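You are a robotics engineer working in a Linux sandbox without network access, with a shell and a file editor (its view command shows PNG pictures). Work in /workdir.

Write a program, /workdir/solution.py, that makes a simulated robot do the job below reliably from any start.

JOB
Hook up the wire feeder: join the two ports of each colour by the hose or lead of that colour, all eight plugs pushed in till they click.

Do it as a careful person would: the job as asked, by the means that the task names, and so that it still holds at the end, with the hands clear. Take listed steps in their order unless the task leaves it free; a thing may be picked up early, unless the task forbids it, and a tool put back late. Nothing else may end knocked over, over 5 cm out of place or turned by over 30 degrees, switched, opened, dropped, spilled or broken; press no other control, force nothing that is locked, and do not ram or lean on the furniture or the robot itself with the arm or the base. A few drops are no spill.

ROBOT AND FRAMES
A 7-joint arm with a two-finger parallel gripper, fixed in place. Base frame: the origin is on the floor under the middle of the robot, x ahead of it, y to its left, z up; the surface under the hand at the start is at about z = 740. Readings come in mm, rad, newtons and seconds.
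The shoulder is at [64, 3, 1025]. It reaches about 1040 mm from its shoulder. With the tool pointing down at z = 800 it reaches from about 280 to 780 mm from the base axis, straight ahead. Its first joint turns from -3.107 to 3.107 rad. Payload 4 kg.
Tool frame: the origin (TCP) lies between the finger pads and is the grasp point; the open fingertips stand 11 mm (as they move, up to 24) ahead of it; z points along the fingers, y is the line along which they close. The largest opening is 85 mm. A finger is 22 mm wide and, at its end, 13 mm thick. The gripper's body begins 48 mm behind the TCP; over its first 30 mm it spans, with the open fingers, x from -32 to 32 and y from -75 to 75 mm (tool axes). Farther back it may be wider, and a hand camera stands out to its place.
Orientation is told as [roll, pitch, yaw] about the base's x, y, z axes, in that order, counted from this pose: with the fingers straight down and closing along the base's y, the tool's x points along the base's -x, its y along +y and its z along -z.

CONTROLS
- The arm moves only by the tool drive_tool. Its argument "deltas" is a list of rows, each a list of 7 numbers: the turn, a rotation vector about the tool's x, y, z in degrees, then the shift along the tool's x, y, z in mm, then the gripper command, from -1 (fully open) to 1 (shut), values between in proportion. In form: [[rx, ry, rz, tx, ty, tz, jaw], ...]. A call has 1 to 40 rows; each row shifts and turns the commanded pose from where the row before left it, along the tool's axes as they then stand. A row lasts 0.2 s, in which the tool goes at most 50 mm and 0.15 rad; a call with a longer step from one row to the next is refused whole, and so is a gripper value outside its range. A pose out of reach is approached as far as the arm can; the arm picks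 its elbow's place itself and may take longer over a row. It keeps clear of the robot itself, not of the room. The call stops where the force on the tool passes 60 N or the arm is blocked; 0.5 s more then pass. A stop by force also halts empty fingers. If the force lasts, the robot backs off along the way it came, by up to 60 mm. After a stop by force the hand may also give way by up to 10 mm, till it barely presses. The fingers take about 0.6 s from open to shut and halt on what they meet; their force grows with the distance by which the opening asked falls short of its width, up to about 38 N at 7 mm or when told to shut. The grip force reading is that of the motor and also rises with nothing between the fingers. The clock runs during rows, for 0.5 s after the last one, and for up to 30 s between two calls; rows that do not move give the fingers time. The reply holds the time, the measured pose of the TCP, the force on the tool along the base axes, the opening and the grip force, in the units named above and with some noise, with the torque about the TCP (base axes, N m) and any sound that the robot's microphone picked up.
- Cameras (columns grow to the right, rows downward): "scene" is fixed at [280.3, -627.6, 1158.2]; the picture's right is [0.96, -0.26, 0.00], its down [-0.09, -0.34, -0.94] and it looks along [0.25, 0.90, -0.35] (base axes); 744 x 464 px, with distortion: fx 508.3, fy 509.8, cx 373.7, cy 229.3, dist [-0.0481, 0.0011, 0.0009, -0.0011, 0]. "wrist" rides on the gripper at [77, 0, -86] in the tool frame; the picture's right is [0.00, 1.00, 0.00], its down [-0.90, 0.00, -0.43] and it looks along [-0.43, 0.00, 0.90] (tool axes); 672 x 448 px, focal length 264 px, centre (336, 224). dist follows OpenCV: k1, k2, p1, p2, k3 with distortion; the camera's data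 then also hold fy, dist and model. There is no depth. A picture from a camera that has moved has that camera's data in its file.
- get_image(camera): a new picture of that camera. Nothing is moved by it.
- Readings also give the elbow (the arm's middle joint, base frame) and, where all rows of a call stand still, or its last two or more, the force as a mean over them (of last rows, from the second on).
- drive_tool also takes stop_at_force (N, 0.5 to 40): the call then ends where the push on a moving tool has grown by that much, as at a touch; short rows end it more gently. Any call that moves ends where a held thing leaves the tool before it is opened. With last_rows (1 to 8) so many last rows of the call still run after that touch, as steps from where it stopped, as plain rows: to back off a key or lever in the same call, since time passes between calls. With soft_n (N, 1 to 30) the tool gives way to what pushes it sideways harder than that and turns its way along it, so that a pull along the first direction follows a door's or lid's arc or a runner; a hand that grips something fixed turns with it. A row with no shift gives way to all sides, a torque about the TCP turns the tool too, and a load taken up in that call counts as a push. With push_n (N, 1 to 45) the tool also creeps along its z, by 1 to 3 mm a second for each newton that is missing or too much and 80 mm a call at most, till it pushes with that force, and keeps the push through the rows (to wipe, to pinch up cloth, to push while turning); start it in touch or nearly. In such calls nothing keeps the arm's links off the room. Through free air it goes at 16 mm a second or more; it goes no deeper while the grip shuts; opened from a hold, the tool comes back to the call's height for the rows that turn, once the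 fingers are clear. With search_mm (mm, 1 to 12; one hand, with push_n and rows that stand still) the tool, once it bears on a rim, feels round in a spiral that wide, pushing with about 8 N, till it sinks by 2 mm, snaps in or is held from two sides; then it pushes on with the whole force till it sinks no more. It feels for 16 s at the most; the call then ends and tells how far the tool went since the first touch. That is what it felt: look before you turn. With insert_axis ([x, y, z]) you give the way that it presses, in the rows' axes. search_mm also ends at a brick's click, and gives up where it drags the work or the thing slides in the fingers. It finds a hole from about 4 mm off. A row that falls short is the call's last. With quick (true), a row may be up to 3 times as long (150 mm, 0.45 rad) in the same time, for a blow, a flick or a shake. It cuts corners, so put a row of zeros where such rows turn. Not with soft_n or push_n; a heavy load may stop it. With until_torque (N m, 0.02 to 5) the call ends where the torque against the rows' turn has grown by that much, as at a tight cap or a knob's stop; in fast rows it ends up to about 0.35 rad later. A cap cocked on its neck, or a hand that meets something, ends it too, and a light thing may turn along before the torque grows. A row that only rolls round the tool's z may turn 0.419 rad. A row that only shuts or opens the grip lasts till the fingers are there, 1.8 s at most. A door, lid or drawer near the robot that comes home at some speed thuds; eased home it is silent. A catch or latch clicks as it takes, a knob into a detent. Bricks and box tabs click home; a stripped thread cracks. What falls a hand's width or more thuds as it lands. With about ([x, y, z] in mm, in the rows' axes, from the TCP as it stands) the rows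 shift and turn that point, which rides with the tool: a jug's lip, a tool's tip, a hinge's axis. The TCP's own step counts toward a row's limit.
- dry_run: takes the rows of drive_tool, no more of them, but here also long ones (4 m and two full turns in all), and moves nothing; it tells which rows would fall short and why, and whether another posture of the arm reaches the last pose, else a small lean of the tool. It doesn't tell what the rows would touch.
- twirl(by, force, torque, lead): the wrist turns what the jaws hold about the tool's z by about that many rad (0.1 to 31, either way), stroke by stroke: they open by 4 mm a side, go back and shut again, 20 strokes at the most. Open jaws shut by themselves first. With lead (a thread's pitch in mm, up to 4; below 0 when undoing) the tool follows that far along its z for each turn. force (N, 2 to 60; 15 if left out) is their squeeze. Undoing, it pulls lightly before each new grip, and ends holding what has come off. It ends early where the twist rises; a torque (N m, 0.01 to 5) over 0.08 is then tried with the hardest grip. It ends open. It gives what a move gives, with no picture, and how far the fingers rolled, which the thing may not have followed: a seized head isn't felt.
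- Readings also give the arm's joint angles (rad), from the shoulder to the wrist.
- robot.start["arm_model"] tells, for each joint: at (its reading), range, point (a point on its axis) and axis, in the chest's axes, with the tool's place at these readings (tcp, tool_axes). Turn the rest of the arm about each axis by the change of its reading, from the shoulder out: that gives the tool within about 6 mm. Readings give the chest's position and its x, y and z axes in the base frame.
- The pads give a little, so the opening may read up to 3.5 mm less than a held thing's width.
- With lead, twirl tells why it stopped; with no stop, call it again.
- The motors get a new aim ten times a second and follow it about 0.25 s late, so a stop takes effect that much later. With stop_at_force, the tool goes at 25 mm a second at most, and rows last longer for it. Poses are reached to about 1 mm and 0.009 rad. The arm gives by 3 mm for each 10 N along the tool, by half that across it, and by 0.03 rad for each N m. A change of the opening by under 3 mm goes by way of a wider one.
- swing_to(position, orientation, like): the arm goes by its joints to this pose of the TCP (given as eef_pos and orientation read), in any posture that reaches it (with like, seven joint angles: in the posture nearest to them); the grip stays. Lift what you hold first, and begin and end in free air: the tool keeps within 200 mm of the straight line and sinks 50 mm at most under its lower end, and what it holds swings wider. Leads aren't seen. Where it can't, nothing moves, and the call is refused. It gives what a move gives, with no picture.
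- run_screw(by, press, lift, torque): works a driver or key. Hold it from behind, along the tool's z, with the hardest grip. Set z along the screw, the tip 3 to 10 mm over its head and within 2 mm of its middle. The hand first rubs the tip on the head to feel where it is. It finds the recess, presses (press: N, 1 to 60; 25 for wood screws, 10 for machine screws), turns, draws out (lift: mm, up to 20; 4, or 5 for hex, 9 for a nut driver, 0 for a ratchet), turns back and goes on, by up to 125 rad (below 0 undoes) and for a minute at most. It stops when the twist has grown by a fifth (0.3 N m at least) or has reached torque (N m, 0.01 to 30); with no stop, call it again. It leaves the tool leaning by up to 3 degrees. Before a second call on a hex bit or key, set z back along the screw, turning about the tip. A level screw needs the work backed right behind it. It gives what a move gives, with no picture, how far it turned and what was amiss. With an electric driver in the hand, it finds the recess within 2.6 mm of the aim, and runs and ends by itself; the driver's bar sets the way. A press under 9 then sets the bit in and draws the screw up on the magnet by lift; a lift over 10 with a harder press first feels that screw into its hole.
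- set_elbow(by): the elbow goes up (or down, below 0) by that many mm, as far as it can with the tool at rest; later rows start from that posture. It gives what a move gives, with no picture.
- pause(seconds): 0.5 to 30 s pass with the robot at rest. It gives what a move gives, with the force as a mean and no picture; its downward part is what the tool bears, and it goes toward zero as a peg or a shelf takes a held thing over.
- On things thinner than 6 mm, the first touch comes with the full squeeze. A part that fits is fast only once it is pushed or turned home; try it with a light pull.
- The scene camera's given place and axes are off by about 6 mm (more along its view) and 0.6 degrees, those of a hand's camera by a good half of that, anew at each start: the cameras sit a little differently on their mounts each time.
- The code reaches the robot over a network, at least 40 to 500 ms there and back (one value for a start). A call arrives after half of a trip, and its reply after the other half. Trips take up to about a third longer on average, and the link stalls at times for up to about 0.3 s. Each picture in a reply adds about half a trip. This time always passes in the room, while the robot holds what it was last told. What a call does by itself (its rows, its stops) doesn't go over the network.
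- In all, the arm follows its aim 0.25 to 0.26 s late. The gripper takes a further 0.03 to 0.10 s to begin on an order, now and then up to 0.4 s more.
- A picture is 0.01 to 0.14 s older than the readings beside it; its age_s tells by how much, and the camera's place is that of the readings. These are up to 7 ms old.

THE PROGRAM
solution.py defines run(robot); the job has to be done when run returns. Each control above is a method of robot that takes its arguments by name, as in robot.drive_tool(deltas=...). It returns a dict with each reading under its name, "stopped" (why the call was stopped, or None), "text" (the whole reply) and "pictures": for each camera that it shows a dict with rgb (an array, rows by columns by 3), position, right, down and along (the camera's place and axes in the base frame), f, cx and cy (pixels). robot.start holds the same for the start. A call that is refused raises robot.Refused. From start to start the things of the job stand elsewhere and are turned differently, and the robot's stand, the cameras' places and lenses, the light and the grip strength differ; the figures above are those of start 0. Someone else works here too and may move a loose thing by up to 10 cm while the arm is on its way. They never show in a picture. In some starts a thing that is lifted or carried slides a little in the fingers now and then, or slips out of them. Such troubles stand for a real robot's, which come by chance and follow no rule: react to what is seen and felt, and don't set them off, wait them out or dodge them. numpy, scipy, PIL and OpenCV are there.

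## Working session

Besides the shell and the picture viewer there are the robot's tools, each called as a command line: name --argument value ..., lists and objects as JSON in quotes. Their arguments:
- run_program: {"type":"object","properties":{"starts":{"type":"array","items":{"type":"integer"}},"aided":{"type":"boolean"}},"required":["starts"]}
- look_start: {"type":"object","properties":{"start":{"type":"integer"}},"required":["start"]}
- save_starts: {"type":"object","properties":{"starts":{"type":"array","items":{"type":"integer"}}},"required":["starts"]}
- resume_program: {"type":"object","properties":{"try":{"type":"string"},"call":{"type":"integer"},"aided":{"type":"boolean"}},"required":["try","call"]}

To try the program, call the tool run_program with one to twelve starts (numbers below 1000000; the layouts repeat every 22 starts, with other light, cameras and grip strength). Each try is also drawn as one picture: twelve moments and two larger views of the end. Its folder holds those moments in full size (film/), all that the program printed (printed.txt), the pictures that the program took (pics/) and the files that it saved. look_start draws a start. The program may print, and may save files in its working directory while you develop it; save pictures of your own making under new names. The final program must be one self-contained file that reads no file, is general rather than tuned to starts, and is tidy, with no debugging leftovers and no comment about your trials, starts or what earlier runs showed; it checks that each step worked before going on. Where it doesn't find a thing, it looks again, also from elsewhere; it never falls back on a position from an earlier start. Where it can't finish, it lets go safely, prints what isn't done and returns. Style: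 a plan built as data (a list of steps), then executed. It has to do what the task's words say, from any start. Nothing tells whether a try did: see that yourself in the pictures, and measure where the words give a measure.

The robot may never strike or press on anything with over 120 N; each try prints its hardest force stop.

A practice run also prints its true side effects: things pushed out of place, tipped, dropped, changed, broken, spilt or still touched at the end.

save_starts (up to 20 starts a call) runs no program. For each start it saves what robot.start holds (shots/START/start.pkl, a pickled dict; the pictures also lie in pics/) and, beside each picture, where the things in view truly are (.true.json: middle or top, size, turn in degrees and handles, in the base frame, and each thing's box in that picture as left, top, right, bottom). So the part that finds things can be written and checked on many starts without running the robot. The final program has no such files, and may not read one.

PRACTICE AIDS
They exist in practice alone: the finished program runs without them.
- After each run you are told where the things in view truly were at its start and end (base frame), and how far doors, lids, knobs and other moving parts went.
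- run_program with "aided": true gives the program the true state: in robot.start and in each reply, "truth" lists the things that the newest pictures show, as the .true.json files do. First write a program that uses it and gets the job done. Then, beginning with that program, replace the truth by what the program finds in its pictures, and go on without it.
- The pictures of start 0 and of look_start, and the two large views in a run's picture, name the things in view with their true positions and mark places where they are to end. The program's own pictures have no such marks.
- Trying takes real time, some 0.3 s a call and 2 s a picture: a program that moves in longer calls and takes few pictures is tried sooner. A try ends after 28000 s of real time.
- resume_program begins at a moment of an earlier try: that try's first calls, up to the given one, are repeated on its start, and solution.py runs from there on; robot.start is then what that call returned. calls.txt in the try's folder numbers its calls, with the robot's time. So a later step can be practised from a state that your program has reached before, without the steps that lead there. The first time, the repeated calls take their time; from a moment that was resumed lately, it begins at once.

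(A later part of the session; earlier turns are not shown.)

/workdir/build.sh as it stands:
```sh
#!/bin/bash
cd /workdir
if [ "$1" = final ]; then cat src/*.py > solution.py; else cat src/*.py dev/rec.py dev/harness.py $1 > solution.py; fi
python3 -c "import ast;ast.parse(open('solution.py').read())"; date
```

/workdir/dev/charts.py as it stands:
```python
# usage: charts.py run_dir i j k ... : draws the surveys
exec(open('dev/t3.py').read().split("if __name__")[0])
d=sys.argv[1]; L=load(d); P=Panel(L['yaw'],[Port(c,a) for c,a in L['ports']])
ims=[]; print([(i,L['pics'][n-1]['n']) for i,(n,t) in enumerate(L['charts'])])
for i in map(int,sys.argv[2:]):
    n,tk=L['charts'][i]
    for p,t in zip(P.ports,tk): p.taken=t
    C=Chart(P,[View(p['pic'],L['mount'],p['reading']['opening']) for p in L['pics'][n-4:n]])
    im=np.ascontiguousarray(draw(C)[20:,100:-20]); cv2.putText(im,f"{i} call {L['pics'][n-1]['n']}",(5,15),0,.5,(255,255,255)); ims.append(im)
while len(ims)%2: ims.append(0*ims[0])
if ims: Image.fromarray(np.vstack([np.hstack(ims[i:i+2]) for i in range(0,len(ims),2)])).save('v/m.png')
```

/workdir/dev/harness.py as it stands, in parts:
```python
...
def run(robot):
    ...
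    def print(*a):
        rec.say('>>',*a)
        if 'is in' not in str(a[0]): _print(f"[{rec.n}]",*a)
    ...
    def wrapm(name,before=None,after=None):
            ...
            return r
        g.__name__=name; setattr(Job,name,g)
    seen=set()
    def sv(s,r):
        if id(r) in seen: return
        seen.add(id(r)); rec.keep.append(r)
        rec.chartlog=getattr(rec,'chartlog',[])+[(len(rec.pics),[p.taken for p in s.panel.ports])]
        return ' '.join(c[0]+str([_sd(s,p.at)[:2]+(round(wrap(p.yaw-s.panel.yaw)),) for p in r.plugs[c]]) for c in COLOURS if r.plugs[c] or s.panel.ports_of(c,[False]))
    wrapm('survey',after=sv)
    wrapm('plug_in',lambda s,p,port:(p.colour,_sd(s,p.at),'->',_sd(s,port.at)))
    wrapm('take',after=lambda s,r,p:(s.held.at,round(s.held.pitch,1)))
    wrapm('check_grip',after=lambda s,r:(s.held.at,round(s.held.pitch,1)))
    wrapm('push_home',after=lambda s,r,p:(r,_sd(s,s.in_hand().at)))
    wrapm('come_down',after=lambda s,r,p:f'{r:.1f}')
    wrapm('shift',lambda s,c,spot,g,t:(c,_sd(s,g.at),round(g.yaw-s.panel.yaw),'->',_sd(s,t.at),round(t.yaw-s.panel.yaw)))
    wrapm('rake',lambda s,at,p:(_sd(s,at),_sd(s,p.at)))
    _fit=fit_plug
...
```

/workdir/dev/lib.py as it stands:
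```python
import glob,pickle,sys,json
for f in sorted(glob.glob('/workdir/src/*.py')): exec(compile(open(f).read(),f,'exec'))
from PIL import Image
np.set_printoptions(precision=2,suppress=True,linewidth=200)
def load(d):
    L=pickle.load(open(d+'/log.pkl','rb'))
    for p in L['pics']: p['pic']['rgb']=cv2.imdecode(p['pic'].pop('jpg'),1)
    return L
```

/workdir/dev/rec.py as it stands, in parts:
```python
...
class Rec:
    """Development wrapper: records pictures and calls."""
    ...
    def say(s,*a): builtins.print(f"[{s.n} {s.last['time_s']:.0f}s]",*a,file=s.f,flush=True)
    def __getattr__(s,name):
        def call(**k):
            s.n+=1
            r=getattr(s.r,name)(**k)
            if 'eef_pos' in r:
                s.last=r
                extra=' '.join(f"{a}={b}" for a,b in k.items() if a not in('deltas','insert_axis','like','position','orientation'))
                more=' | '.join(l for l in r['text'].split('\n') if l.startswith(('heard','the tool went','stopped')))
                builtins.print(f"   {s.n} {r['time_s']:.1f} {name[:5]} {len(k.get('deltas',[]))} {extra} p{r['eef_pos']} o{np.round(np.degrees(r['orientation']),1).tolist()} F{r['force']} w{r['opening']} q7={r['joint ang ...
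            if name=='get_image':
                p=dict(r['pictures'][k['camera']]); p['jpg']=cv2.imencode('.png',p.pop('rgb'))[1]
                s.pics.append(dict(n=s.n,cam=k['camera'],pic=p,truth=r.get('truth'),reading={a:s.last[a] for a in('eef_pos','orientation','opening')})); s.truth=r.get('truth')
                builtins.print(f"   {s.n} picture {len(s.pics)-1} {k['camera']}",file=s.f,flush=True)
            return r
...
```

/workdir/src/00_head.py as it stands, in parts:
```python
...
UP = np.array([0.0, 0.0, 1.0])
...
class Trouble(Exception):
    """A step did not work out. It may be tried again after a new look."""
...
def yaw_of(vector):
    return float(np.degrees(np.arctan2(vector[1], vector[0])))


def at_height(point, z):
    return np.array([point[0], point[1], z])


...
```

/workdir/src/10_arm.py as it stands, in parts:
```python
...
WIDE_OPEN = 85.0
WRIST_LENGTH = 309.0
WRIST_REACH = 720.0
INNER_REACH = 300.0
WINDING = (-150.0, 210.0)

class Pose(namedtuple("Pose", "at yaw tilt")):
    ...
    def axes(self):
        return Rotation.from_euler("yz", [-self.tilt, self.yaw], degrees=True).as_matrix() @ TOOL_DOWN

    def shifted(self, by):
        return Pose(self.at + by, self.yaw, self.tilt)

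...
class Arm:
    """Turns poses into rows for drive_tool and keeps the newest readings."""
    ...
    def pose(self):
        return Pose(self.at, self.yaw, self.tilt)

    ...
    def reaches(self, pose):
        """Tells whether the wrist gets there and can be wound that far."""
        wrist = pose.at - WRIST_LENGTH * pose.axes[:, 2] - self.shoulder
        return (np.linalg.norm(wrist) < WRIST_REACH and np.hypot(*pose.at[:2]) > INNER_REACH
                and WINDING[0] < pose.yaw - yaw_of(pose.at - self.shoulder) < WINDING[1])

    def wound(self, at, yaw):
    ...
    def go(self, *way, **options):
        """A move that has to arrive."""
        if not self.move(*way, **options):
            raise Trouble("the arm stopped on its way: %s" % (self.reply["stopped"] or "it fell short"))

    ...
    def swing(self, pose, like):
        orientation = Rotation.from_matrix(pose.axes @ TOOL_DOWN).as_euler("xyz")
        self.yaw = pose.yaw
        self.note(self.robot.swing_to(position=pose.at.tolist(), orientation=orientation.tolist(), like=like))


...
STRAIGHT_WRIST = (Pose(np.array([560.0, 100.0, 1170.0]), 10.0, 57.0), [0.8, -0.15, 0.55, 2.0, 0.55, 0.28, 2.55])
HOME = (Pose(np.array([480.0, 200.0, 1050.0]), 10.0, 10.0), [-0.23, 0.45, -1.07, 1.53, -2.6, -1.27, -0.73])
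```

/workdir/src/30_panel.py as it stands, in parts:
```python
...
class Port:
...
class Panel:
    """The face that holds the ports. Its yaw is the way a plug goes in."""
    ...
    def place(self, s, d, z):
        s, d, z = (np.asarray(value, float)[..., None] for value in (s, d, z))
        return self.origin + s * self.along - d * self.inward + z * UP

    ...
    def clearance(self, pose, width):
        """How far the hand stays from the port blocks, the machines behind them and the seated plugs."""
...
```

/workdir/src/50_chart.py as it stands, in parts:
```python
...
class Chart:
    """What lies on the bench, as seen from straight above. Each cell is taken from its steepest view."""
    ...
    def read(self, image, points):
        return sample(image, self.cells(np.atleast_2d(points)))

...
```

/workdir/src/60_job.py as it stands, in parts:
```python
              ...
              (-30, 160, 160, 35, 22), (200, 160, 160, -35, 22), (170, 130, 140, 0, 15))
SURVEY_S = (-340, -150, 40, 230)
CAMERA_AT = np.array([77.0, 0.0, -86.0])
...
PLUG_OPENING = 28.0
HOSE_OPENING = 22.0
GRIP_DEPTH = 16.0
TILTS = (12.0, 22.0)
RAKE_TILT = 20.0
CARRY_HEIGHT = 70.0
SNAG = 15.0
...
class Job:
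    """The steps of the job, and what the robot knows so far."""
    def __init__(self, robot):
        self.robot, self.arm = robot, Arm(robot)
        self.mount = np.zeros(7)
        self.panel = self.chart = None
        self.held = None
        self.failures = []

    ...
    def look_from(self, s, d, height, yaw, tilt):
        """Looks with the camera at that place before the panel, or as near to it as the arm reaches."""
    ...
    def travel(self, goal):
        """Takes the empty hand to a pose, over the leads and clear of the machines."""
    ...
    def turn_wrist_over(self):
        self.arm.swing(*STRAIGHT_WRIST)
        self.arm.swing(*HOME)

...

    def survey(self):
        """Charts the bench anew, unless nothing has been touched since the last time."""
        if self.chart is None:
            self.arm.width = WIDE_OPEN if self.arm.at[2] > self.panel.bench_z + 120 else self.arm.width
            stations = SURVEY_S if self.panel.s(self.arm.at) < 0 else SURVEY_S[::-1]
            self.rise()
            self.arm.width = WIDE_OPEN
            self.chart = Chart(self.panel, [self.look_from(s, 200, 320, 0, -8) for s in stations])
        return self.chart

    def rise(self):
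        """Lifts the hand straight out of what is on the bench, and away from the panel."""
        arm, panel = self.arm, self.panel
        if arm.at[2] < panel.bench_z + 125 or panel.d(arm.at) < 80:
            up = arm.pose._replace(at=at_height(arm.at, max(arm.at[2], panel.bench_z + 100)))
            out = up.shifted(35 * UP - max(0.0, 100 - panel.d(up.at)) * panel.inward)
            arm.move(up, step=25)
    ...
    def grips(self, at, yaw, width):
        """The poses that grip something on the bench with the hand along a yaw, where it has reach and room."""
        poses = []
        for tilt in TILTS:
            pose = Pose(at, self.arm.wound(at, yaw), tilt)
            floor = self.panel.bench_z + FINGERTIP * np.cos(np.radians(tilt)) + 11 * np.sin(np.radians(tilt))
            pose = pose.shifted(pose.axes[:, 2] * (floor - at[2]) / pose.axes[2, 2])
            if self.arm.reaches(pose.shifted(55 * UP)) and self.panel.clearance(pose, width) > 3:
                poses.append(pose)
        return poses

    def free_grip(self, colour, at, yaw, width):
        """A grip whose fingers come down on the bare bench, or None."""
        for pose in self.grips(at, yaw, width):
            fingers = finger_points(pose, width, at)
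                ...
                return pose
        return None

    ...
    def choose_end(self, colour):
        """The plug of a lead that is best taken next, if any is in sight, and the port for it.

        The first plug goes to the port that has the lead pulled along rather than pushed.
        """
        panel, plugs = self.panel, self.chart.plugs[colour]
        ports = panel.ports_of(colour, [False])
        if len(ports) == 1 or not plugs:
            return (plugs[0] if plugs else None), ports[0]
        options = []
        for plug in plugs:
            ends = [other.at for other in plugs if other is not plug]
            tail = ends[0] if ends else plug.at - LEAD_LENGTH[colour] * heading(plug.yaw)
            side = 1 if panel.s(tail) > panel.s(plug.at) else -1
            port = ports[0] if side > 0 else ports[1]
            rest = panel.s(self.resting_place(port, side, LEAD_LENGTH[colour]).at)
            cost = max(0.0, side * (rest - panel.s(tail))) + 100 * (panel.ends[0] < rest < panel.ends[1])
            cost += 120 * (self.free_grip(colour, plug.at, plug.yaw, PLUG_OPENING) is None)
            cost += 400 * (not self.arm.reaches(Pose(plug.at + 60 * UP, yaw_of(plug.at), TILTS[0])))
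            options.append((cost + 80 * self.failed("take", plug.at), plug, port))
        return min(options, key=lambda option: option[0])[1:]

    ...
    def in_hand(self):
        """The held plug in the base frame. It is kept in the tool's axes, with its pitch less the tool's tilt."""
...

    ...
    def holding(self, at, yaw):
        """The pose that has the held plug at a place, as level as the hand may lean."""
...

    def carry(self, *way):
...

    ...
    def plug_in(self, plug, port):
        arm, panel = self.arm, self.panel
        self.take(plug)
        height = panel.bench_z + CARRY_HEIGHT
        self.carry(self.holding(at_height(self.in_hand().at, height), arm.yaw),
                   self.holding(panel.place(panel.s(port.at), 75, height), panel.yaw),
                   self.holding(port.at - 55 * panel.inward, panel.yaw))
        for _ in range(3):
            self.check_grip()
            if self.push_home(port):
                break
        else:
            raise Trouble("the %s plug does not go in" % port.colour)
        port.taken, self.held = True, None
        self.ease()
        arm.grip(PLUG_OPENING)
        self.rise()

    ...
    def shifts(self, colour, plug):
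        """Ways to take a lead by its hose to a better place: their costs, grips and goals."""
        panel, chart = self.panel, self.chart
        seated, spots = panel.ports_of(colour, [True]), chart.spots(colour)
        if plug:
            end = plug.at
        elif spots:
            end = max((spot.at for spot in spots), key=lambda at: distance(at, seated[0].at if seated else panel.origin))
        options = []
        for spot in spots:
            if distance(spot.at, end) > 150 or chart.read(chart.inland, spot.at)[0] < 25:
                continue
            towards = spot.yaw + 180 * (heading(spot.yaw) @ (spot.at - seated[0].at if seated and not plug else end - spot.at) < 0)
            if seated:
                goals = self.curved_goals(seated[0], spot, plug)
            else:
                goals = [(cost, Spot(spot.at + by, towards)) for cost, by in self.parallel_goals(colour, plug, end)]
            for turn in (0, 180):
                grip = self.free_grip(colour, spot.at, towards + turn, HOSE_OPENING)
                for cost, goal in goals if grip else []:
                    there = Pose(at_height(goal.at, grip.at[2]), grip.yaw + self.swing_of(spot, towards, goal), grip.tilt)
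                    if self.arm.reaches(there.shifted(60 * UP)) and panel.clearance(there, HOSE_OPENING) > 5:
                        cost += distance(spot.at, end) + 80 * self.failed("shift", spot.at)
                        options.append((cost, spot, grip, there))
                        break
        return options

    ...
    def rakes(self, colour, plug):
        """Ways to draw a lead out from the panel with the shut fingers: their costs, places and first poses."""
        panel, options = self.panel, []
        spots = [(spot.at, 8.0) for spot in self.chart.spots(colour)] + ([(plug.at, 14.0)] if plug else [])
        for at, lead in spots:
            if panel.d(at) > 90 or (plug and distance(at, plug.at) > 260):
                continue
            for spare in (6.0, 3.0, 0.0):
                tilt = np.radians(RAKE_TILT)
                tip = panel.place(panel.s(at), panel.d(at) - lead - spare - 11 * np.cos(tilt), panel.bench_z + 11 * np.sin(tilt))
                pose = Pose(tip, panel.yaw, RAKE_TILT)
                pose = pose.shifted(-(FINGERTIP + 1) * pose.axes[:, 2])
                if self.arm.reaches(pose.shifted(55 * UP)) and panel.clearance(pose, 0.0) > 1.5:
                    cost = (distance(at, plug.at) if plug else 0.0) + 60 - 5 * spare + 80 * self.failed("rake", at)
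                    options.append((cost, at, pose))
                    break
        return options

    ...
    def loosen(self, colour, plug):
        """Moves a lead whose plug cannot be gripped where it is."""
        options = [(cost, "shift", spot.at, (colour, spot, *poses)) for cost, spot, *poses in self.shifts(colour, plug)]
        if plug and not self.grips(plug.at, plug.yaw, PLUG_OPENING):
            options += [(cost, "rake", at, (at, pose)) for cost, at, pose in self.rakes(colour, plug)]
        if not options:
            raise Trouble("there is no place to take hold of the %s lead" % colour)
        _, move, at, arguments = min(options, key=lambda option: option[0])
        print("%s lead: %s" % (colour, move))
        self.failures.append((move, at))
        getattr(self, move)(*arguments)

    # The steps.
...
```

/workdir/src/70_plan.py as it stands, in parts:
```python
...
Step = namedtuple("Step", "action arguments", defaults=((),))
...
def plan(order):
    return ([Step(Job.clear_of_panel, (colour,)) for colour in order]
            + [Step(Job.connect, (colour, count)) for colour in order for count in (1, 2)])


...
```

View /workdir/v/m.png

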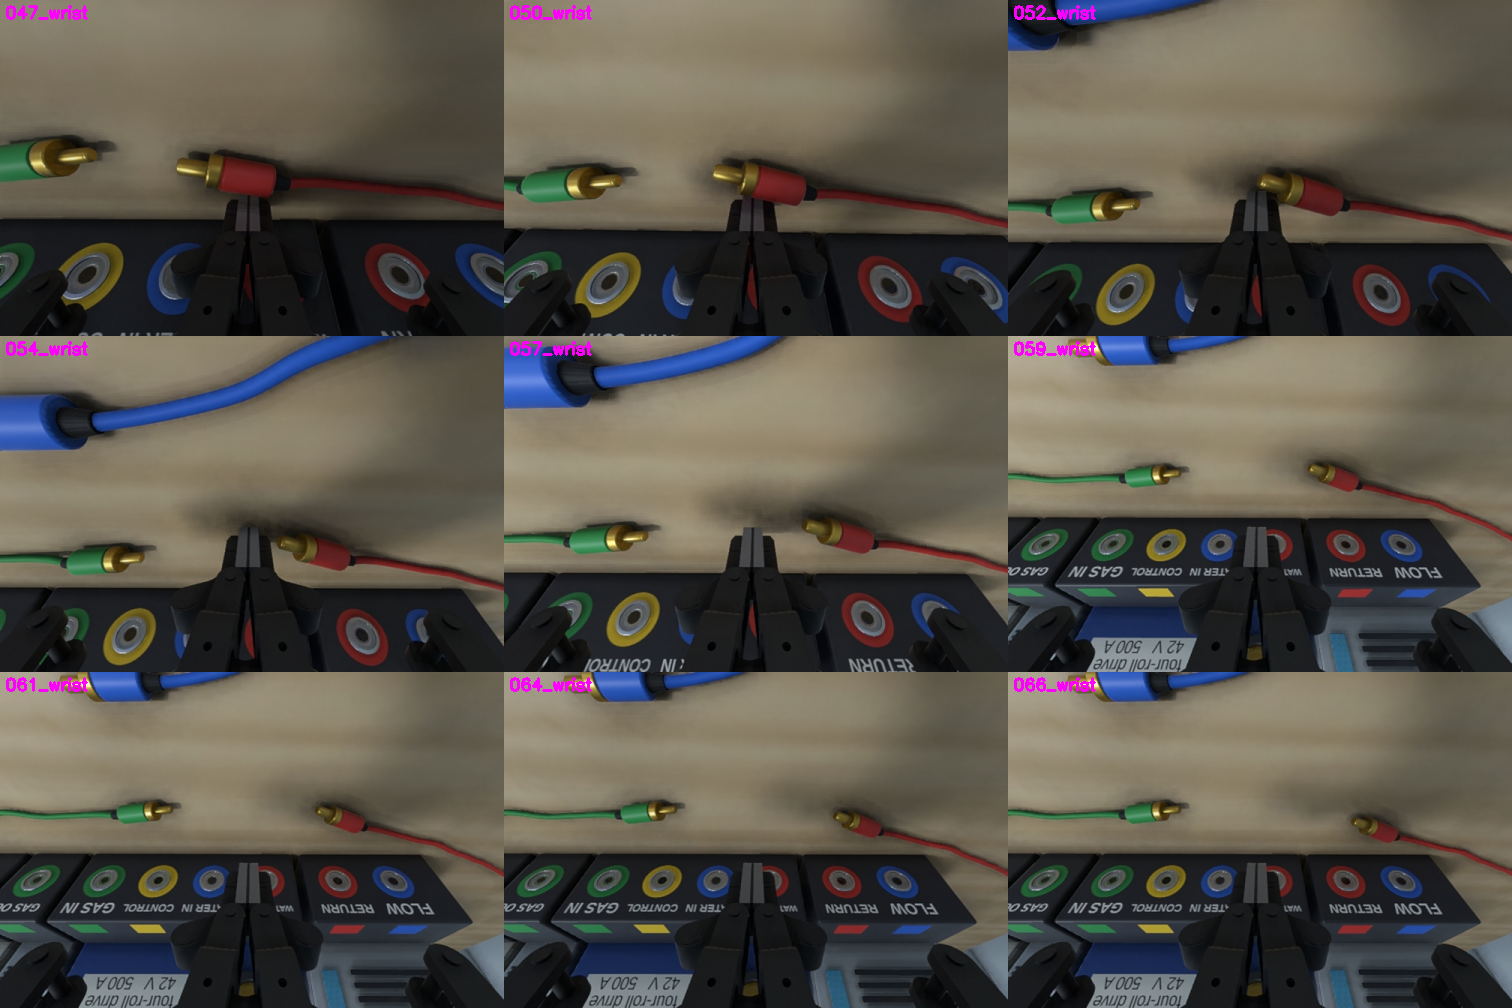

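```bash
cd /workdir && python3 - <<'E'
import re
def sub(f,a,b):
    s=open(f).read(); assert s.count(a)==1,(f,a,s.count(a)); open(f,'w').write(s.replace(a,b))
A='src/10_arm.py'; J='src/60_job.py'
sub(A,'''WRIST_LENGTH = 309.0
WRIST_REACH = 720.0
INNER_REACH = 300.0
WINDING = (-150.0, 210.0)''','''UPPER_ARM = 421.0
FOREARM = 314.0
WRIST_LENGTH = 309.0
WRIST_REACH = 720.0
INNER_REACH = 300.0
LEAST_BEND = 7.0
WINDING = (-142.0, 195.0)''')
sub(A,'''        """Tells whether the wrist gets there and can be wound that far."""
        wrist = pose.at - WRIST_LENGTH * pose.axes[:, 2] - self.shoulder
        return (np.linalg.norm(wrist) < WRIST_REACH and np.hypot(*pose.at[:2]) > INNER_REACH
                and WINDING[0] < pose.yaw - yaw_of(pose.at - self.shoulder) < WINDING[1])
''','''        """Tells whether the wrist gets there, can be wound that far, and stays bent so that it does not flip."""
        fingers = pose.axes[:, 2]
        wrist = pose.at - WRIST_LENGTH * fingers - self.shoulder
        span = np.linalg.norm(wrist)
        if span > WRIST_REACH or np.hypot(*pose.at[:2]) < INNER_REACH:
            return False
        forearm = np.arccos(min(1.0, (span ** 2 + FOREARM ** 2 - UPPER_ARM ** 2) / (2 * span * FOREARM)))
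        return (np.degrees(np.arccos(fingers @ wrist / span) - forearm) > LEAST_BEND
                and WINDING[0] < pose.yaw - yaw_of(pose.at - self.shoulder) < WINDING[1])

    @property
    def turned_over(self):
        return self.reply["joint angles"][5] < 0
''')
sub(J,'''TILTS = (12.0, 22.0)''','''TILTS = (12.0, 22.0, 5.0)''')
sub(J,'''GRIP_DEPTH = 16.0\n''','')
sub(J,'''CARRY_HEIGHT = 70.0''','''CARRY_HEIGHT = 65.0''')
sub(J,'''SURVEY_S = (-340, -150, 40, 230)''','''SURVEY_VIEWS = tuple((s, 200, 320, 0, -8) for s in (-340, -150, 40, 230))
OUTER_VIEWS = ((420, 170, 300, 20, -8), (130, 270, 300, 0, -15), (-250, 270, 300, 0, -15), (-520, 170, 300, -20, -8))''')
sub(J,'''        self.panel = self.chart = None
        self.held = None''','''        self.panel = self.chart = self.held = None
        self.views = []''')
sub(J,'''    def survey(self):
        """Charts the bench anew, unless nothing has been touched since the last time."""
        if self.chart is None:
            self.arm.width = WIDE_OPEN if self.arm.at[2] > self.panel.bench_z + 120 else self.arm.width
            stations = SURVEY_S if self.panel.s(self.arm.at) < 0 else SURVEY_S[::-1]
            self.rise()
            self.arm.width = WIDE_OPEN
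            self.chart = Chart(self.panel, [self.look_from(s, 200, 320, 0, -8) for s in stations])
        return self.chart
''','''    def survey(self):
        """Charts the bench anew, unless nothing has been touched since the last time."""
        if self.chart is None:
            self.rise()
            self.arm.width, self.views = WIDE_OPEN, []
            if not self.arm.turned_over:
                self.travel(HOME[0])
                self.turn_wrist_over()
            self.chart_from(SURVEY_VIEWS)

    def chart_from(self, stations):
        """Adds the views from these stations to the chart, the nearer end of them first."""
        stations = sorted(stations, reverse=bool(self.panel.s(self.arm.at) > 0))
        self.views += [self.look_from(*station) for station in stations]
        self.chart = Chart(self.panel, self.views)
''')
sub(J,'''            if self.arm.reaches(pose.shifted(55 * UP)) and self.panel.clearance(pose, width) > 3:
                poses.append(pose)
        return poses
''','''            if self.can_set_down(pose, width):
                poses.append(pose)
        return poses

    def can_set_down(self, pose, width, room=2.0):
        return (self.arm.reaches(pose) and self.arm.reaches(pose.shifted(55 * UP))
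                and self.panel.clearance(pose, width) > room)
''')
sub(J,'''            cost += 120 * (self.free_grip(colour, plug.at, plug.yaw, PLUG_OPENING) is None)
''','''            cost += 600 * (self.free_grip(colour, plug.at, plug.yaw, PLUG_OPENING) is None)
''')
sub(J,'''if self.arm.reaches(there.shifted(60 * UP)) and panel.clearance(there, HOSE_OPENING) > 5:''','''if self.can_set_down(there, HOSE_OPENING, 5.0):''')
sub(J,'''if self.arm.reaches(pose.shifted(55 * UP)) and panel.clearance(pose, 0.0) > 1.5:''','''if self.can_set_down(pose, 0.0, 1.5):''')
sub(J,'''        height = panel.bench_z + CARRY_HEIGHT
        self.carry(self.holding(at_height(self.in_hand().at, height), arm.yaw),
                   self.holding(panel.place(panel.s(port.at), 75, height), panel.yaw),
                   self.holding(port.at - 55 * panel.inward, panel.yaw))
''','''        # The plug is turned late, near the panel, so that the other end of the lead is not swung far out.
        over = panel.place(panel.s(port.at), 75, panel.bench_z + CARRY_HEIGHT)
        self.carry(self.holding(at_height(self.in_hand().at, over[2]), arm.yaw),
                   self.holding(over - 10 * panel.inward, panel.yaw + np.clip(arm.yaw - panel.yaw, -65, 65)),
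                   self.holding(over + 10 * panel.inward, panel.yaw),
                   self.holding(port.at - 55 * panel.inward, panel.yaw))
''')
sub(J,'''        if not options:
            raise Trouble("there is no place to take hold of the %s lead" % colour)
''','''        if not options and len(self.views) == len(SURVEY_VIEWS):
            return self.chart_from(OUTER_VIEWS)
        if not options:
            raise Trouble("there is no place to take hold of the %s lead" % colour)
''')
sub(J,'''        getattr(self, move)(*arguments)
''','''        return getattr(self, move)(*arguments)
''')
sub('dev/rec.py','''q7={r['joint angles'][6]} ''','''q6={r['joint angles'][5]} q7={r['joint angles'][6]} ''')
sub('dev/harness.py','''    def sv(s,r):
''','''    def sv(s,r,*a):
        r=s.chart
''')
sub('dev/harness.py',"wrapm('survey',after=sv)","wrapm('chart_from',after=sv)")
sub('dev/harness.py',"[p.taken for p in s.panel.ports])]","[p.taken for p in s.panel.ports],len(s.views))]")
sub('dev/charts.py',"for i,(n,t) in","for i,(n,*t) in")
sub('dev/charts.py',"n,tk=L['charts'][i]","n,tk,k=L['charts'][i]")
sub('dev/charts.py',"[n-4:n]","[n-k:n]")
sub('src/70_plan.py','''    return ([Step(Job.clear_of_panel, (colour,)) for colour in order]
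            + [Step(Job.connect, (colour, count)) for colour in order for count in (1, 2)])''','''    return ([Step(Job.clear_of_panel, (colour,)) for colour in order]
            + [Step(Job.connect, (colour, count)) for colour in order for count in (1, 2)])''')
E
cat dev/lay.py | head -40; cat shots/12/pics/*wrist.true.json | head -c 600
```

```text
exec(open('dev/lib.py').read())
ims=[]
for s in range(22):
    im=np.array(Image.open(f'shots/{s}/pics/000_scene.png').convert('RGB'))[90:440,200:680]
    im=cv2.resize(im,(400,292),interpolation=cv2.INTER_AREA); cv2.putText(im,str(s),(5,22),0,.8,(255,0,255),2); ims.append(im)
while len(ims)%12: ims.append(ims[0]*0)
for k in range(2):
    Image.fromarray(np.vstack([np.hstack(ims[i:i+4]) for i in range(12*k,12*k+12,4)])).save(f'v/lay{k}.png')
for s in range(22):
    T=json.load(open(f'shots/{s}/pics/000_scene.true.json'))['things']
    print(s,' | '.join(f"{t['name'][0]} {t['centre'][0]:.0f},{t['centre'][1]:.0f},{t['centre'][2]:.0f} r{np.hypot(t['centre'][0]-60,t['centre'][1]):.0f}" for t in T if 'plug' in t['name']))
{"time_s": 0.0, "things": [{"name": "red water hose", "centre": [584.0, 327.0, 744.0], "corners": [[610.0, 194.0, 749.0], [610.0, 194.0, 749.0], [568.0, 461.0, 749.0], [568.0, 461.0, 749.0]], "top_z": 749.0, "box": [244, 324, 386, 345]}, {"name": "red hose plug", "centre": [564.0, 488.0, 749.0], "size": [18.0, 18.0, 59.0], "yaw": 9.0, "tilt": 90, "foot_top_z": [738.0, 759.0], "box": [386, 319, 420, 331]}, {"name": "red hose plug", "centre": [614.0, 167.0, 749.0], "size": [18.0, 18.0, 59.0], "yaw": -171.0, "tilt": 90, "foot_top_z": [738.0, 759.0], "box": [230, 339, 245, 351]}, {"name": "blue wa
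```

```bash
cd /workdir && python3 - <<'E'
exec(open('dev/lib.py').read())
for s in (5,21,7):
    T=json.load(open(f'shots/{s}/pics/000_scene.true.json'))['things']
    print(s,[(t['name'],t['centre'],t.get('size'),t.get('yaw')) for t in T if 'plug' not in t['name'] and 'hose' not in t['name'] and 'lead' not in t['name']])
for d in ('015_start5','015_start21'):
    L=pickle.load(open(f'runs/{d}/log.pkl','rb')); P=Panel(L['yaw'],[Port(c,a) for c,a in L['ports']]); print(P.origin,P.yaw)
E
```

```text
5 []
21 []
7 []
[652.17 199.59   0.  ] -0.025973189563771103
[532.61 318.04   0.  ] 44.97130530204165
```

```bash
cd /workdir && cat > dev/e11.py <<'E'

def run(robot):
    rec=Rec(robot); arm=Arm(rec)
    arm.go(HOME[0]); arm.swing(*STRAIGHT_WRIST); arm.swing(*HOME); rec.say(arm.reply['joint angles'])
E
./build.sh dev/e11.py
```

```text
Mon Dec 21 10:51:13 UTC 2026
```

resume_program --try "015_start21" --call 47

```text
start 21: the program ran to its end; ended at 113 s after 3 calls; force stops 0; side effects: none; picture: runs/019_start21/film.png
truly, at the start (base frame, mm): red water hose middle [358.0, 461.0, 744.0]; red hose plug middle [278.0, 602.0, 749.0], turned 31.0 degrees; red hose plug middle [446.0, 324.0, 749.0], turned -149.0 degrees; blue water hose middle [273.0, 317.0, 744.0]; blue hose plug middle [146.0, 462.0, 749.0], turned 46.0 degrees; blue hose plug middle [423.0, 195.0, 749.0], turned -134.0 degrees; green gas hose middle [633.0, 147.0, 744.0]; green hose plug middle [506.0, 249.0, 749.0], turned 53.0 degrees; green hose plug middle [765.0, 52.0, 749.0], turned -127.0 degrees; yellow control lead middle [566.0, 2.0, 744.0]; yellow plug middle [411.0, 118.0, 749.0], turned 58.0 degrees; yellow plug middle [737.0, -86.0, 749.0],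 turned -122.0 degrees
truly, at the end (base frame, mm): red water hose middle [255.0, 703.0, 744.0]; red hose plug middle [204.0, 857.0, 749.0], turned 20.0 degrees; red hose plug middle [312.0, 551.0, 749.0], turned -162.0 degrees; blue water hose middle [273.0, 317.0, 744.0]; blue hose plug middle [146.0, 462.0, 749.0], turned 46.0 degrees; blue hose plug middle [423.0, 195.0, 749.0], turned -134.0 degrees; green gas hose middle [633.0, 147.0, 744.0]; green hose plug middle [506.0, 249.0, 749.0], turned 53.0 degrees; green hose plug middle [765.0, 52.0, 749.0], turned -127.0 degrees; yellow control lead middle [566.0, 2.0, 744.0]; yellow plug middle [411.0, 118.0, 749.0], turned 58.0 degrees; yellow plug middle [737.0, -86.0, 749.0], turned -122.0 degrees
```

```bash
cd /workdir && cat runs/019_start21/log.txt; ./build.sh
```

```text
   1 90.0 drive 10  p[481.4, 201.6, 1049.6] o[-0.1, -10.0, 10.1] F[-0.8, -0.3, 0.2] w84.7 q6=-1.239 q7=-0.665 
   2 100.8 swing 0  p[560.2, 100.1, 1170.2] o[0.4, -56.8, 9.6] F[0.2, 0.1, 0.3] w84.7 q6=0.284 q7=2.595 
   3 112.9 swing 0  p[479.9, 199.8, 1049.7] o[-0.1, -10.0, 10.3] F[0.0, 0.0, 0.0] w84.7 q6=-1.257 q7=-0.702 
[3 113s] [-0.22, 0.438, -1.047, 1.534, -2.642, -1.257, -0.702]
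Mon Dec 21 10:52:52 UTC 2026
```

run_program --starts '[21,12,7,2,1,0]'

```text
start 21: the program ran to its end; ended at 706 s after 347 calls; force stops 0; side effects: none; picture: runs/020_start21/film.png
truly, at the start (base frame, mm): red water hose middle [358.0, 461.0, 744.0]; red hose plug middle [278.0, 602.0, 749.0], turned 31.0 degrees; red hose plug middle [446.0, 324.0, 749.0], turned -149.0 degrees; blue water hose middle [273.0, 317.0, 744.0]; blue hose plug middle [146.0, 462.0, 749.0], turned 46.0 degrees; blue hose plug middle [423.0, 195.0, 749.0], turned -134.0 degrees; green gas hose middle [633.0, 147.0, 744.0]; green hose plug middle [506.0, 249.0, 749.0], turned 53.0 degrees; green hose plug middle [765.0, 52.0, 749.0], turned -127.0 degrees; yellow control lead middle [566.0, 2.0, 744.0]; yellow plug middle [411.0, 118.0, 749.0], turned 58.0 degrees; yellow plug middle [737.0, -86.0, 749.0], turned -122.0 degrees
truly, at the end (base frame, mm): red water hose middle [369.0, 334.0, 771.0]; red hose plug middle [404.0, 426.0, 780.0], turned -46.0 degrees; red hose plug middle [460.0, 371.0, 780.0], turned -45.0 degrees; blue water hose middle [363.0, 331.0, 767.0]; blue hose plug middle [362.0, 468.0, 780.0], turned -45.0 degrees; blue hose plug middle [500.0, 330.0, 780.0], turned -46.0 degrees; green gas hose middle [543.0, 160.0, 768.0]; green hose plug middle [583.0, 248.0, 780.0], turned -46.0 degrees; green hose plug middle [635.0, 196.0, 780.0], turned -45.0 degrees; yellow control lead middle [550.0, 146.0, 771.0]; yellow plug middle [542.0, 288.0, 780.0], turned -44.0 degrees; yellow plug middle [691.0, 140.0, 780.0], turned -45.0 degrees
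[58] red lead: shift
[137] green lead: shift
[222] blue lead: shift
[303] yellow lead: shift
[347] All eight plugs are in.

start 12: the program ran to its end; ended at 769 s after 393 calls; force stops 0; side effects: none; picture: runs/020_start12/film.png
truly, at the start (base frame, mm): red water hose middle [584.0, 327.0, 744.0]; red hose plug middle [564.0, 488.0, 749.0], turned 9.0 degrees; red hose plug middle [614.0, 167.0, 749.0], turned -171.0 degrees; blue water hose middle [637.0, 523.0, 744.0]; blue hose plug middle [684.0, 711.0, 749.0], turned -9.0 degrees; blue hose plug middle [622.0, 331.0, 749.0], turned 171.0 degrees; green gas hose middle [453.0, 92.0, 744.0]; green hose plug middle [488.0, 251.0, 749.0], turned -11.0 degrees; green hose plug middle [426.0, -68.0, 749.0], turned 169.0 degrees; yellow control lead middle [538.0, -92.0, 744.0]; yellow plug middle [539.0, 101.0, 749.0], turned 5.0 degrees; yellow plug middle [570.0, -283.0, 749.0], turned -175.0 degrees
truly, at the end (base frame, mm): red water hose middle [547.0, 326.0, 770.0]; red hose plug middle [637.0, 365.0, 779.0], turned -90.0 degrees; red hose plug middle [638.0, 287.0, 780.0], turned -90.0 degrees; blue water hose middle [541.0, 327.0, 772.0]; blue hose plug middle [638.0, 425.0, 780.0], turned 90.0 degrees; blue hose plug middle [638.0, 229.0, 780.0], turned 90.0 degrees; green gas hose middle [547.0, 79.0, 768.0]; green hose plug middle [637.0, 113.0, 780.0], turned -91.0 degrees; green hose plug middle [637.0, 40.0, 780.0], turned -90.0 degrees; yellow control lead middle [542.0, 66.0, 771.0]; yellow plug middle [638.0, 171.0, 780.0], turned -90.0 degrees; yellow plug middle [637.0, -40.0, 780.0], turned -91.0 degrees
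[28] blue lead: rake
[48] red lead: rake
[153] green lead: shift
[203] blue lead: rake
[221] blue lead: shift
[243] blue lead: shift
[263] blue lead: shift
[393] All eight plugs are in.

start 7: the program ran to its end; ended at 971 s after 566 calls; force stops 0; side effects: none; picture: runs/020_start7/film.png
truly, at the start (base frame, mm): red water hose middle [572.0, 444.0, 744.0]; red hose plug middle [617.0, 600.0, 749.0], turned -14.0 degrees; red hose plug middle [536.0, 285.0, 749.0], turned 166.0 degrees; blue water hose middle [404.0, 374.0, 744.0]; blue hose plug middle [436.0, 565.0, 749.0], turned -5.0 degrees; blue hose plug middle [405.0, 181.0, 749.0], turned 175.0 degrees; green gas hose middle [537.0, -53.0, 744.0]; green hose plug middle [564.0, 107.0, 749.0], turned -8.0 degrees; green hose plug middle [519.0, -215.0, 749.0], turned 172.0 degrees; yellow control lead middle [430.0, -37.0, 744.0]; yellow plug middle [485.0, 148.0, 749.0], turned -12.0 degrees; yellow plug middle [406.0, -229.0, 749.0], turned 168.0 degrees
truly, at the end (base frame, mm): red water hose middle [435.0, 369.0, 762.0]; red hose plug middle [588.0, 365.0, 780.0], turned -90.0 degrees; red hose plug middle [401.0, 420.0, 750.0], turned -64.0 degrees; blue water hose middle [490.0, 324.0, 766.0]; blue hose plug middle [587.0, 424.0, 780.0], turned -88.0 degrees; blue hose plug middle [588.0, 229.0, 780.0], turned -91.0 degrees; green gas hose middle [497.0, 78.0, 768.0]; green hose plug middle [587.0, 113.0, 780.0], turned -90.0 degrees; green hose plug middle [587.0, 40.0, 780.0], turned -89.0 degrees; yellow control lead middle [492.0, 66.0, 770.0]; yellow plug middle [587.0, 170.0, 780.0], turned -89.0 degrees; yellow plug middle [587.0, -40.0, 780.0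], turned -91.0 degrees
[28] red lead: rake
[47] red lead: rake
[67] red lead: rake
[84] red lead: rake
[102] red lead: shift
[155] red lead: shift
[165] connect: the arm stopped on its way: stopped in row 6: the force on the tool changed by as much as was asked; the commanded pose now lies on the row's line, as far along as the tool got
[177] red lead: rake
[181] connect: the fingers found no room behind the lead
[191] red lead: rake
[197] connect: the arm stopped on its way: stopped in row 7: the force on the tool changed by as much as was asked; the commanded pose now lies on the row's line, as far along as the tool got
[207] red lead: shift
[216] connect: the arm stopped on its way: stopped in row 15: the force on the tool changed by as much as was asked; the commanded pose now lies on the row's line, as far along as the tool got
[260] green lead: shift
[340] yellow lead: shift
[423] blue lead: shift
[477] red lead: shift
[484] connect: the arm stopped on its way: stopped in row 7: the force on the tool changed by as much as was asked; the commanded pose now lies on the row's line, as far along as the tool got
[497] red lead: rake
[514] red lead: rake
[519] connect: the fingers found no room behind the lead
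[529] red lead: rake
[566] All eight plugs are in.

start 2: the program ran to its end; ended at 146 s after 74 calls; force stops 0; side effects: none; picture: runs/020_start2/film.png
truly, at the start (base frame, mm): red water hose middle [593.0, 437.0, 744.0]; red hose plug middle [576.0, 598.0, 749.0], turned 8.0 degrees; red hose plug middle [620.0, 276.0, 749.0], turned -172.0 degrees; blue water hose middle [502.0, 466.0, 744.0]; blue hose plug middle [489.0, 659.0, 749.0], turned 9.0 degrees; blue hose plug middle [547.0, 278.0, 749.0], turned -171.0 degrees; green gas hose middle [628.0, -33.0, 744.0]; green hose plug middle [625.0, 129.0, 749.0], turned 2.0 degrees; green hose plug middle [639.0, -196.0, 749.0], turned -178.0 degrees; yellow control lead middle [430.0, -36.0, 744.0]; yellow plug middle [461.0, 155.0, 749.0], turned -5.0 degrees; yellow plug middle [430.0, -229.0, 749.0], turned 175.0 degrees
truly, at the end (base frame, mm): red water hose middle [593.0, 437.0, 744.0]; red hose plug middle [576.0, 598.0, 749.0], turned 8.0 degrees; red hose plug middle [620.0, 276.0, 749.0], turned -172.0 degrees; blue water hose middle [502.0, 466.0, 744.0]; blue hose plug middle [489.0, 659.0, 749.0], turned 9.0 degrees; blue hose plug middle [547.0, 278.0, 749.0], turned -171.0 degrees; green gas hose middle [628.0, -33.0, 744.0]; green hose plug middle [625.0, 129.0, 749.0], turned 2.0 degrees; green hose plug middle [639.0, -196.0, 749.0], turned -178.0 degrees; yellow control lead middle [430.0, -36.0, 744.0]; yellow plug middle [461.0, 155.0, 749.0], turned -5.0 degrees; yellow plug middle [430.0, -229.0, 749.0], turned 175.0 degrees
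[18] find_ports: two ports of each colour are not in sight
[36] find_ports: two ports of each colour are not in sight
[54] find_ports: two ports of each colour are not in sight
[72] find_ports: two ports of each colour are not in sight
[74] Not done: the ports were not found, and no lead is hooked up.

start 1: the program ran to its end; ended at 780 s after 358 calls; force stops 0; side effects: none; picture: runs/020_start1/film.png
truly, at the start (base frame, mm): red water hose middle [508.0, 311.0, 744.0]; red hose plug middle [546.0, 469.0, 749.0], turned -12.0 degrees; red hose plug middle [481.0, 151.0, 749.0], turned 168.0 degrees; blue water hose middle [389.0, 362.0, 744.0]; blue hose plug middle [398.0, 555.0, 749.0], turned 2.0 degrees; blue hose plug middle [413.0, 171.0, 749.0], turned -178.0 degrees; green gas hose middle [593.0, -37.0, 746.0]; green hose plug middle [551.0, 121.0, 749.0], turned 19.0 degrees; green hose plug middle [640.0, -193.0, 749.0], turned -167.0 degrees; yellow control lead middle [590.0, -94.0, 744.0]; yellow plug middle [625.0, 94.0, 749.0], turned -5.0 degrees; yellow plug middle [592.0, -286.0, 749.0], turned 176.0 degrees
truly, at the end (base frame, mm): red water hose middle [547.0, 324.0, 771.0]; red hose plug middle [637.0, 365.0, 780.0], turned -90.0 degrees; red hose plug middle [637.0, 287.0, 780.0], turned -89.0 degrees; blue water hose middle [541.0, 328.0, 768.0]; blue hose plug middle [637.0, 425.0, 780.0], turned -90.0 degrees; blue hose plug middle [637.0, 230.0, 780.0], turned -91.0 degrees; green gas hose middle [546.0, 80.0, 773.0]; green hose plug middle [637.0, 114.0, 780.0], turned -91.0 degrees; green hose plug middle [637.0, 40.0, 780.0], turned -90.0 degrees; yellow control lead middle [543.0,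 65.0, 766.0]; yellow plug middle [637.0, 171.0, 780.0], turned -89.0 degrees; yellow plug middle [637.0, -40.0, 780.0], turned -91.0 degrees
[61] green lead: shift
[144] red lead: shift
[166] red lead: shift
[311] blue lead: shift
[358] All eight plugs are in.

start 0: the program ran to its end; ended at 1023 s after 640 calls; force stops 0; side effects: none; picture: runs/020_start0/film.png
truly, at the start (base frame, mm): red water hose middle [627.0, 301.0, 744.0]; red hose plug middle [643.0, 462.0, 749.0], turned -1.0 degrees; red hose plug middle [585.0, 144.0, 749.0], turned 160.0 degrees; blue water hose middle [542.0, 497.0, 744.0]; blue hose plug middle [587.0, 685.0, 749.0], turned -8.0 degrees; blue hose plug middle [533.0, 305.0, 749.0], turned 177.0 degrees; green gas hose middle [515.0, 43.0, 744.0]; green hose plug middle [483.0, 203.0, 749.0], turned 13.0 degrees; green hose plug middle [556.0, -114.0, 749.0], turned -167.0 degrees; yellow control lead middle [442.0, 26.0, 744.0]; yellow plug middle [413.0, 216.0, 749.0], turned 13.0 degrees; yellow plug middle [503.0, -158.0, 749.0], turned -167.0 degrees
truly, at the end (base frame, mm): red water hose middle [524.0, 363.0, 756.0]; red hose plug middle [506.0, 511.0, 749.0], turned -9.0 degrees; red hose plug middle [637.0, 287.0, 780.0], turned -91.0 degrees; blue water hose middle [506.0, 327.0, 754.0]; blue hose plug middle [475.0, 508.0, 749.0], turned 6.0 degrees; blue hose plug middle [637.0, 230.0, 780.0], turned -92.0 degrees; green gas hose middle [547.0, 79.0, 768.0]; green hose plug middle [637.0, 113.0, 780.0], turned -91.0 degrees; green hose plug middle [637.0, 40.0, 780.0], turned -90.0 degrees; yellow control lead middle [542.0, 66.0, 771.0]; yellow plug middle [637.0, 171.0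, 780.0], turned -90.0 degrees; yellow plug middle [637.0, -40.0, 780.0], turned -91.0 degrees
[28] red lead: rake
[47] red lead: rake
[65] red lead: shift
[125] red lead: shift
[153] connect: there is no place to take hold of the red lead
[169] connect: there is no place to take hold of the red lead
[185] connect: there is no place to take hold of the red lead
[201] connect: there is no place to take hold of the red lead
[239] green lead: shift
[324] blue lead: shift
[348] blue lead: shift
[376] connect: there is no place to take hold of the blue lead
[392] connect: there is no place to take hold of the blue lead
[408] connect: there is no place to take hold of the blue lead
[424] connect: there is no place to take hold of the blue lead
[463] yellow lead: shift
[527] connect: there is no place to take hold of the red lead
[543] connect: there is no place to take hold of the red lead
[559] connect: there is no place to take hold of the red lead
[575] connect: there is no place to take hold of the red lead
[591] connect: there is no place to take hold of the blue lead
[607] connect: there is no place to take hold of the blue lead
[623] connect: there is no place to take hold of the blue lead
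[639] connect: there is no place to take hold of the blue lead
[640] Not done: no plug in these ports: red, blue.
```

```bash
cd /workdir; cat > dev/s.sh <<'E'
#!/bin/bash
# short story of a try
grep '^\[' runs/$1/log.txt | grep -v -e ' fit ' -e come_down -e 'take ->' -e check_grip -e 'push_home -> (True' -e ' is in$' -e 'lead: shift' -e 'lead: rake' | sed 's/chart_from -> //; s/, /,/g; s/\.[0-9]*)/)/g' | cut -c1-190 | head -${2:-60} | tail -n +${3:-1}
E
chmod +x dev/s.sh; ls -la --time-style=full-iso runs/020_*/log.txt | cut -c30-
```

```text
9 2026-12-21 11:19:00.225421787 +0000 runs/020_start0/log.txt
0 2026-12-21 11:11:19.673399748 +0000 runs/020_start1/log.txt
1 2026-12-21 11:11:31.201400299 +0000 runs/020_start12/log.txt
7 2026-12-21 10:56:12.805356350 +0000 runs/020_start2/log.txt
7 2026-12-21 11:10:03.293396093 +0000 runs/020_start21/log.txt
6 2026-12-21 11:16:57.273415903 +0000 runs/020_start7/log.txt
```

```bash
cd /workdir && dev/s.sh 020_start7 90 | cut -c1-150; grep -A32 "^\[54[0-9].*plug_in" runs/020_start7/log.txt | cut -c1-160 | grep -v -e pict -e ' fit '
```

```text
[28 52s] r[(95,63,-102),(399,-14,72)] g[(-98,39,78),(-408,83,-96)] b[(361,166,84),(-11,197,-96)] y[(-422,195,-102),(-58,119,78)]
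[28 52s] rake ((95,63,748),(95,41,766))
[47 81s] r[(162,90,-114)] g[(-407,82,-96),(-98,39,78)] b[(361,166,84),(-12,197,-96)] y[(-421,195,-102),(-58,119,78)]
[47 81s] rake ((162,90,748),(162,67,766))
[67 110s] r[(332,3,-114)] g[(-97,39,78),(-408,83,-96)] b[(361,166,84),(-13,197,-96)] y[(-421,195,-102),(-58,119,78)]
[67 110s] rake ((332,3,748),(332,-19,766))
[84 143s] r[(370,58,-144)] g[(-98,39,78),(-408,83,-96)] b[(-12,198,-96),(361,166,84)] y[(-421,195,-102),(-58,120,78)]
[84 143s] rake ((370,58,748),(370,36,766))
[102 171s] r[(396,94,-150)] g[(-98,39,78),(-408,83,-96)] b[(361,166,84),(-12,196,-90)] y[(-423,195,-102),(-57,119,78)]
[102 171s] shift ('red',(411,68,765),29,'->',(298,85,765),29)
[123 208s] r[(269,105,-138)] g[(-98,39,78),(-407,83,-96)] b[(361,166,84),(-13,197,-96)] y[(-422,195,-102),(-58,119,78)]
[123 208s] plug_in ('red',(269,105,748),'->',(88,0,779))
[155 272s] r[(212,13,96)] g[(-408,82,-96),(-98,39,78)] b[(361,167,84),(-11,195,-90)] y[(-422,195,-102),(-58,118,78)]
[155 272s] shift ('red',(92,56,765),7,'->',(216,122,765),90)
[165 288s] >> connect: the arm stopped on its way: stopped in row 6: the force on the tool changed by as much as was asked; the commanded pose now lie
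[177 302s] r[(211,13,96)] g[(-408,82,-96),(-98,38,78)] b[(360,167,84),(-12,197,-96)] y[(-421,195,-102),(-57,119,78)]
[177 302s] rake ((52,46,743),(52,30,766))
[181 311s] >> connect: the fingers found no room behind the lead
[191 322s] r[(210,13,96)] g[(-407,82,-96),(-98,39,78)] b[(360,166,84),(-13,197,-96)] y[(-421,195,-102),(-58,119,78)]
[191 322s] rake ((61,78,743),(61,62,766))
[197 335s] >> connect: the arm stopped on its way: stopped in row 7: the force on the tool changed by as much as was asked; the commanded pose now lie
[207 346s] r[(203,12,96)] g[(-97,39,78),(-407,83,-96)] b[(362,166,84),(-12,197,-96)] y[(-422,195,-102),(-58,119,78)]
[207 346s] shift ('red',(72,79,764),58,'->',(196,122,764),90)
[216 363s] >> connect: the arm stopped on its way: stopped in row 15: the force on the tool changed by as much as was asked; the commanded pose now li
[229 381s] r[(224,12,96)] g[(-98,39,78),(-408,83,-96)] b[(360,166,84),(-12,197,-96)] y[(-422,195,-102),(-58,120,78)]
[229 381s] plug_in ('green',(-408,83,748),'->',(-159,0,779))
[260 439s] r[(223,13,102)] g[(55,201,108)] b[(357,167,84),(-16,215,-96)] y[(-422,195,-102),(-58,118,78)]
[260 439s] shift ('green',(-23,177,764),107,'->',(4,142,764),90)
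[283 475s] r[(224,12,96)] g[(65,150,90)] b[(357,168,84),(-15,214,-96)] y[(-422,195,-102),(-58,119,78)]
[283 475s] plug_in ('green',(65,150,748),'->',(-86,0,779))
[311 528s] r[(223,13,96)] b[(-15,214,-96),(357,167,84)] y[(-421,195,-102),(-60,121,78)]
[311 528s] plug_in ('yellow',(-60,121,748),'->',(-28,0,779))
[340 577s] r[(224,13,102)] b[(357,167,84),(-15,214,-96)] y[]
[340 577s] shift ('yellow',(-56,243,763),9,'->',(-162,162,763),90)
[364 621s] r[(224,13,96)] b[(-16,214,-96),(357,167,84)] y[(-285,212,-102)]
[364 621s] plug_in ('yellow',(-285,212,748),'->',(-239,0,779))
[393 674s] r[(223,13,96)] b[(-15,214,-96),(358,167,84)]
[393 674s] plug_in ('blue',(-15,214,748),'->',(30,0,779))
[423 727s] r[(224,14,96)] b[]
[423 727s] shift ('blue',(174,268,764),125,'->',(230,162,764),90)
[447 772s] r[(223,13,96)] b[(303,167,96)]
[447 772s] plug_in ('blue',(303,167,748),'->',(226,0,779))
[477 826s] r[]
[477 826s] shift ('red',(88,61,764),16,'->',(91,67,764),-12)
[484 840s] >> connect: the arm stopped on its way: stopped in row 7: the force on the tool changed by as much as was asked; the commanded pose now lie
[497 855s] r[(239,14,102)]
[497 855s] rake ((72,69,743),(72,56,766))
[514 882s] r[(244,24,72)]
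[514 882s] rake ((186,43,743),(186,27,766))
[519 892s] >> connect: the fingers found no room behind the lead
[529 902s] r[(245,25,72)]
[529 902s] rake ((149,55,743),(149,38,766))
[546 928s] r[(274,68,78)]
[546 928s] plug_in ('red',(274,68,748),'->',(166,0,779))
[566 971s] >> All eight plugs are in.
[546 928s] plug_in ('red', (274, 68, 748.7), '->', (166, 0, 779.7))
   547 933.4 drive 18  p[462.7, 483.9, 858.8] o[0.1, -11.8, 78.1] F[0.3, 0.7, -0.1] w28.7 q6=-1.222 q7=-0.124 
   549 935.0 drive 4  p[533.5, 468.6, 819.8] o[-0.2, -12.0, 76.7] F[-0.4, 0.2, -0.4] w28.7 q6=-1.206 q7=0.019 
   551 936.2 drive 2  p[532.6, 469.0, 796.5] o[-0.3, -12.1, 76.3] F[0.8, 0.4, -0.4] w28.7 q6=-1.164 q7=-0.007 
   552 938.0 drive 6 stop_at_force=4 p[532.4, 469.4, 772.2] o[0.3, -12.3, 75.7] F[-1.1, 0.6, 0.1] w28.7 q6=-1.122 q7=-0.023 
   553 940.3 drive 11 stop_at_force=2.5 p[532.7, 469.1, 765.4] o[0.2, -12.3, 75.7] F[-0.5, -0.9, 0.5] w28.7 q6=-1.112 q7=-0.026 stopped in row 8: the force on t
[553 940s] come_down -> 1.0
   554 941.2 drive 1  p[532.9, 469.0, 765.9] o[0.2, -12.3, 75.7] F[0.2, 0.6, 1.1] w17.9 q6=-1.112 q7=-0.026 
   555 943.0 drive 6 stop_at_force=15.0 p[532.8, 468.5, 785.4] o[-0.1, -12.0, 75.9] F[0.4, -0.5, -0.5] w17.9 q6=-1.143 q7=-0.016 
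[555 943s] take -> (array([ 0.6,  0. , 17.5]), -12.3)
   556 951.7 drive 40 stop_at_force=15.0 p[522.2, 363.5, 821.4] o[-0.1, -12.2, 38.6] F[-0.5, -0.2, 0.1] w17.9 q6=-1.011 q7=-0.782 
   557 956.2 drive 20 stop_at_force=15.0 p[542.8, 364.3, 796.0] o[-0.1, -12.3, 0.1] F[-0.2, 0.0, -0.4] w17.9 q6=-1.045 q7=-1.431 
[558 956s] check_grip -> (array([ 0.9, -0. , 18.2]), np.float64(-12.4))
   559 958.3 drive 4 stop_at_force=15.0 p[554.5, 364.8, 797.5] o[-0.1, -12.3, 0.1] F[0.7, 0.6, 0.1] w17.9 q6=-1.059 q7=-1.396 
   560 961.4 drive 17 stop_at_force=6 p[572.2, 364.7, 797.3] o[-0.1, -12.0, 0.2] F[1.1, -0.8, -0.2] w17.9 q6=-1.082 q7=-1.333 stopped in row 12: the force on th
   561 964.2 drive 11 stop_at_force=22 p[577.8, 365.0, 797.4] o[-0.3, -11.8, -0.1] F[-14.0, -4.2, 3.2] w17.9 q6=-1.094 q7=-1.318 heard: snap
[561 964s] push_home -> (True, (167, 21, 779.4))
   562 965.2 drive 2  p[577.7, 364.8, 797.2] o[0.2, -12.1, -0.2] F[-3.2, -0.2, -1.5] w17.9 q6=-1.08 q7=-1.325 
   563 966.2 drive 1  p[579.8, 364.0, 798.4] o[0.2, -12.1, -0.2] F[-0.4, -0.1, 0.2] w28.7 q6=-1.084 q7=-1.318 
   564 967.3 drive 3  p[580.0, 365.0, 839.5] o[0.2, -12.1, -0.2] F[0.3, -0.3, 0.2] w28.7 q6=-1.152 q7=-1.272 
   565 968.7 drive 4  p[501.1, 363.3, 873.9] o[-0.2, -12.5, -0.1] F[-0.3, 0.5, -0.2] w28.7 q6=-1.129 q7=-1.438 
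```

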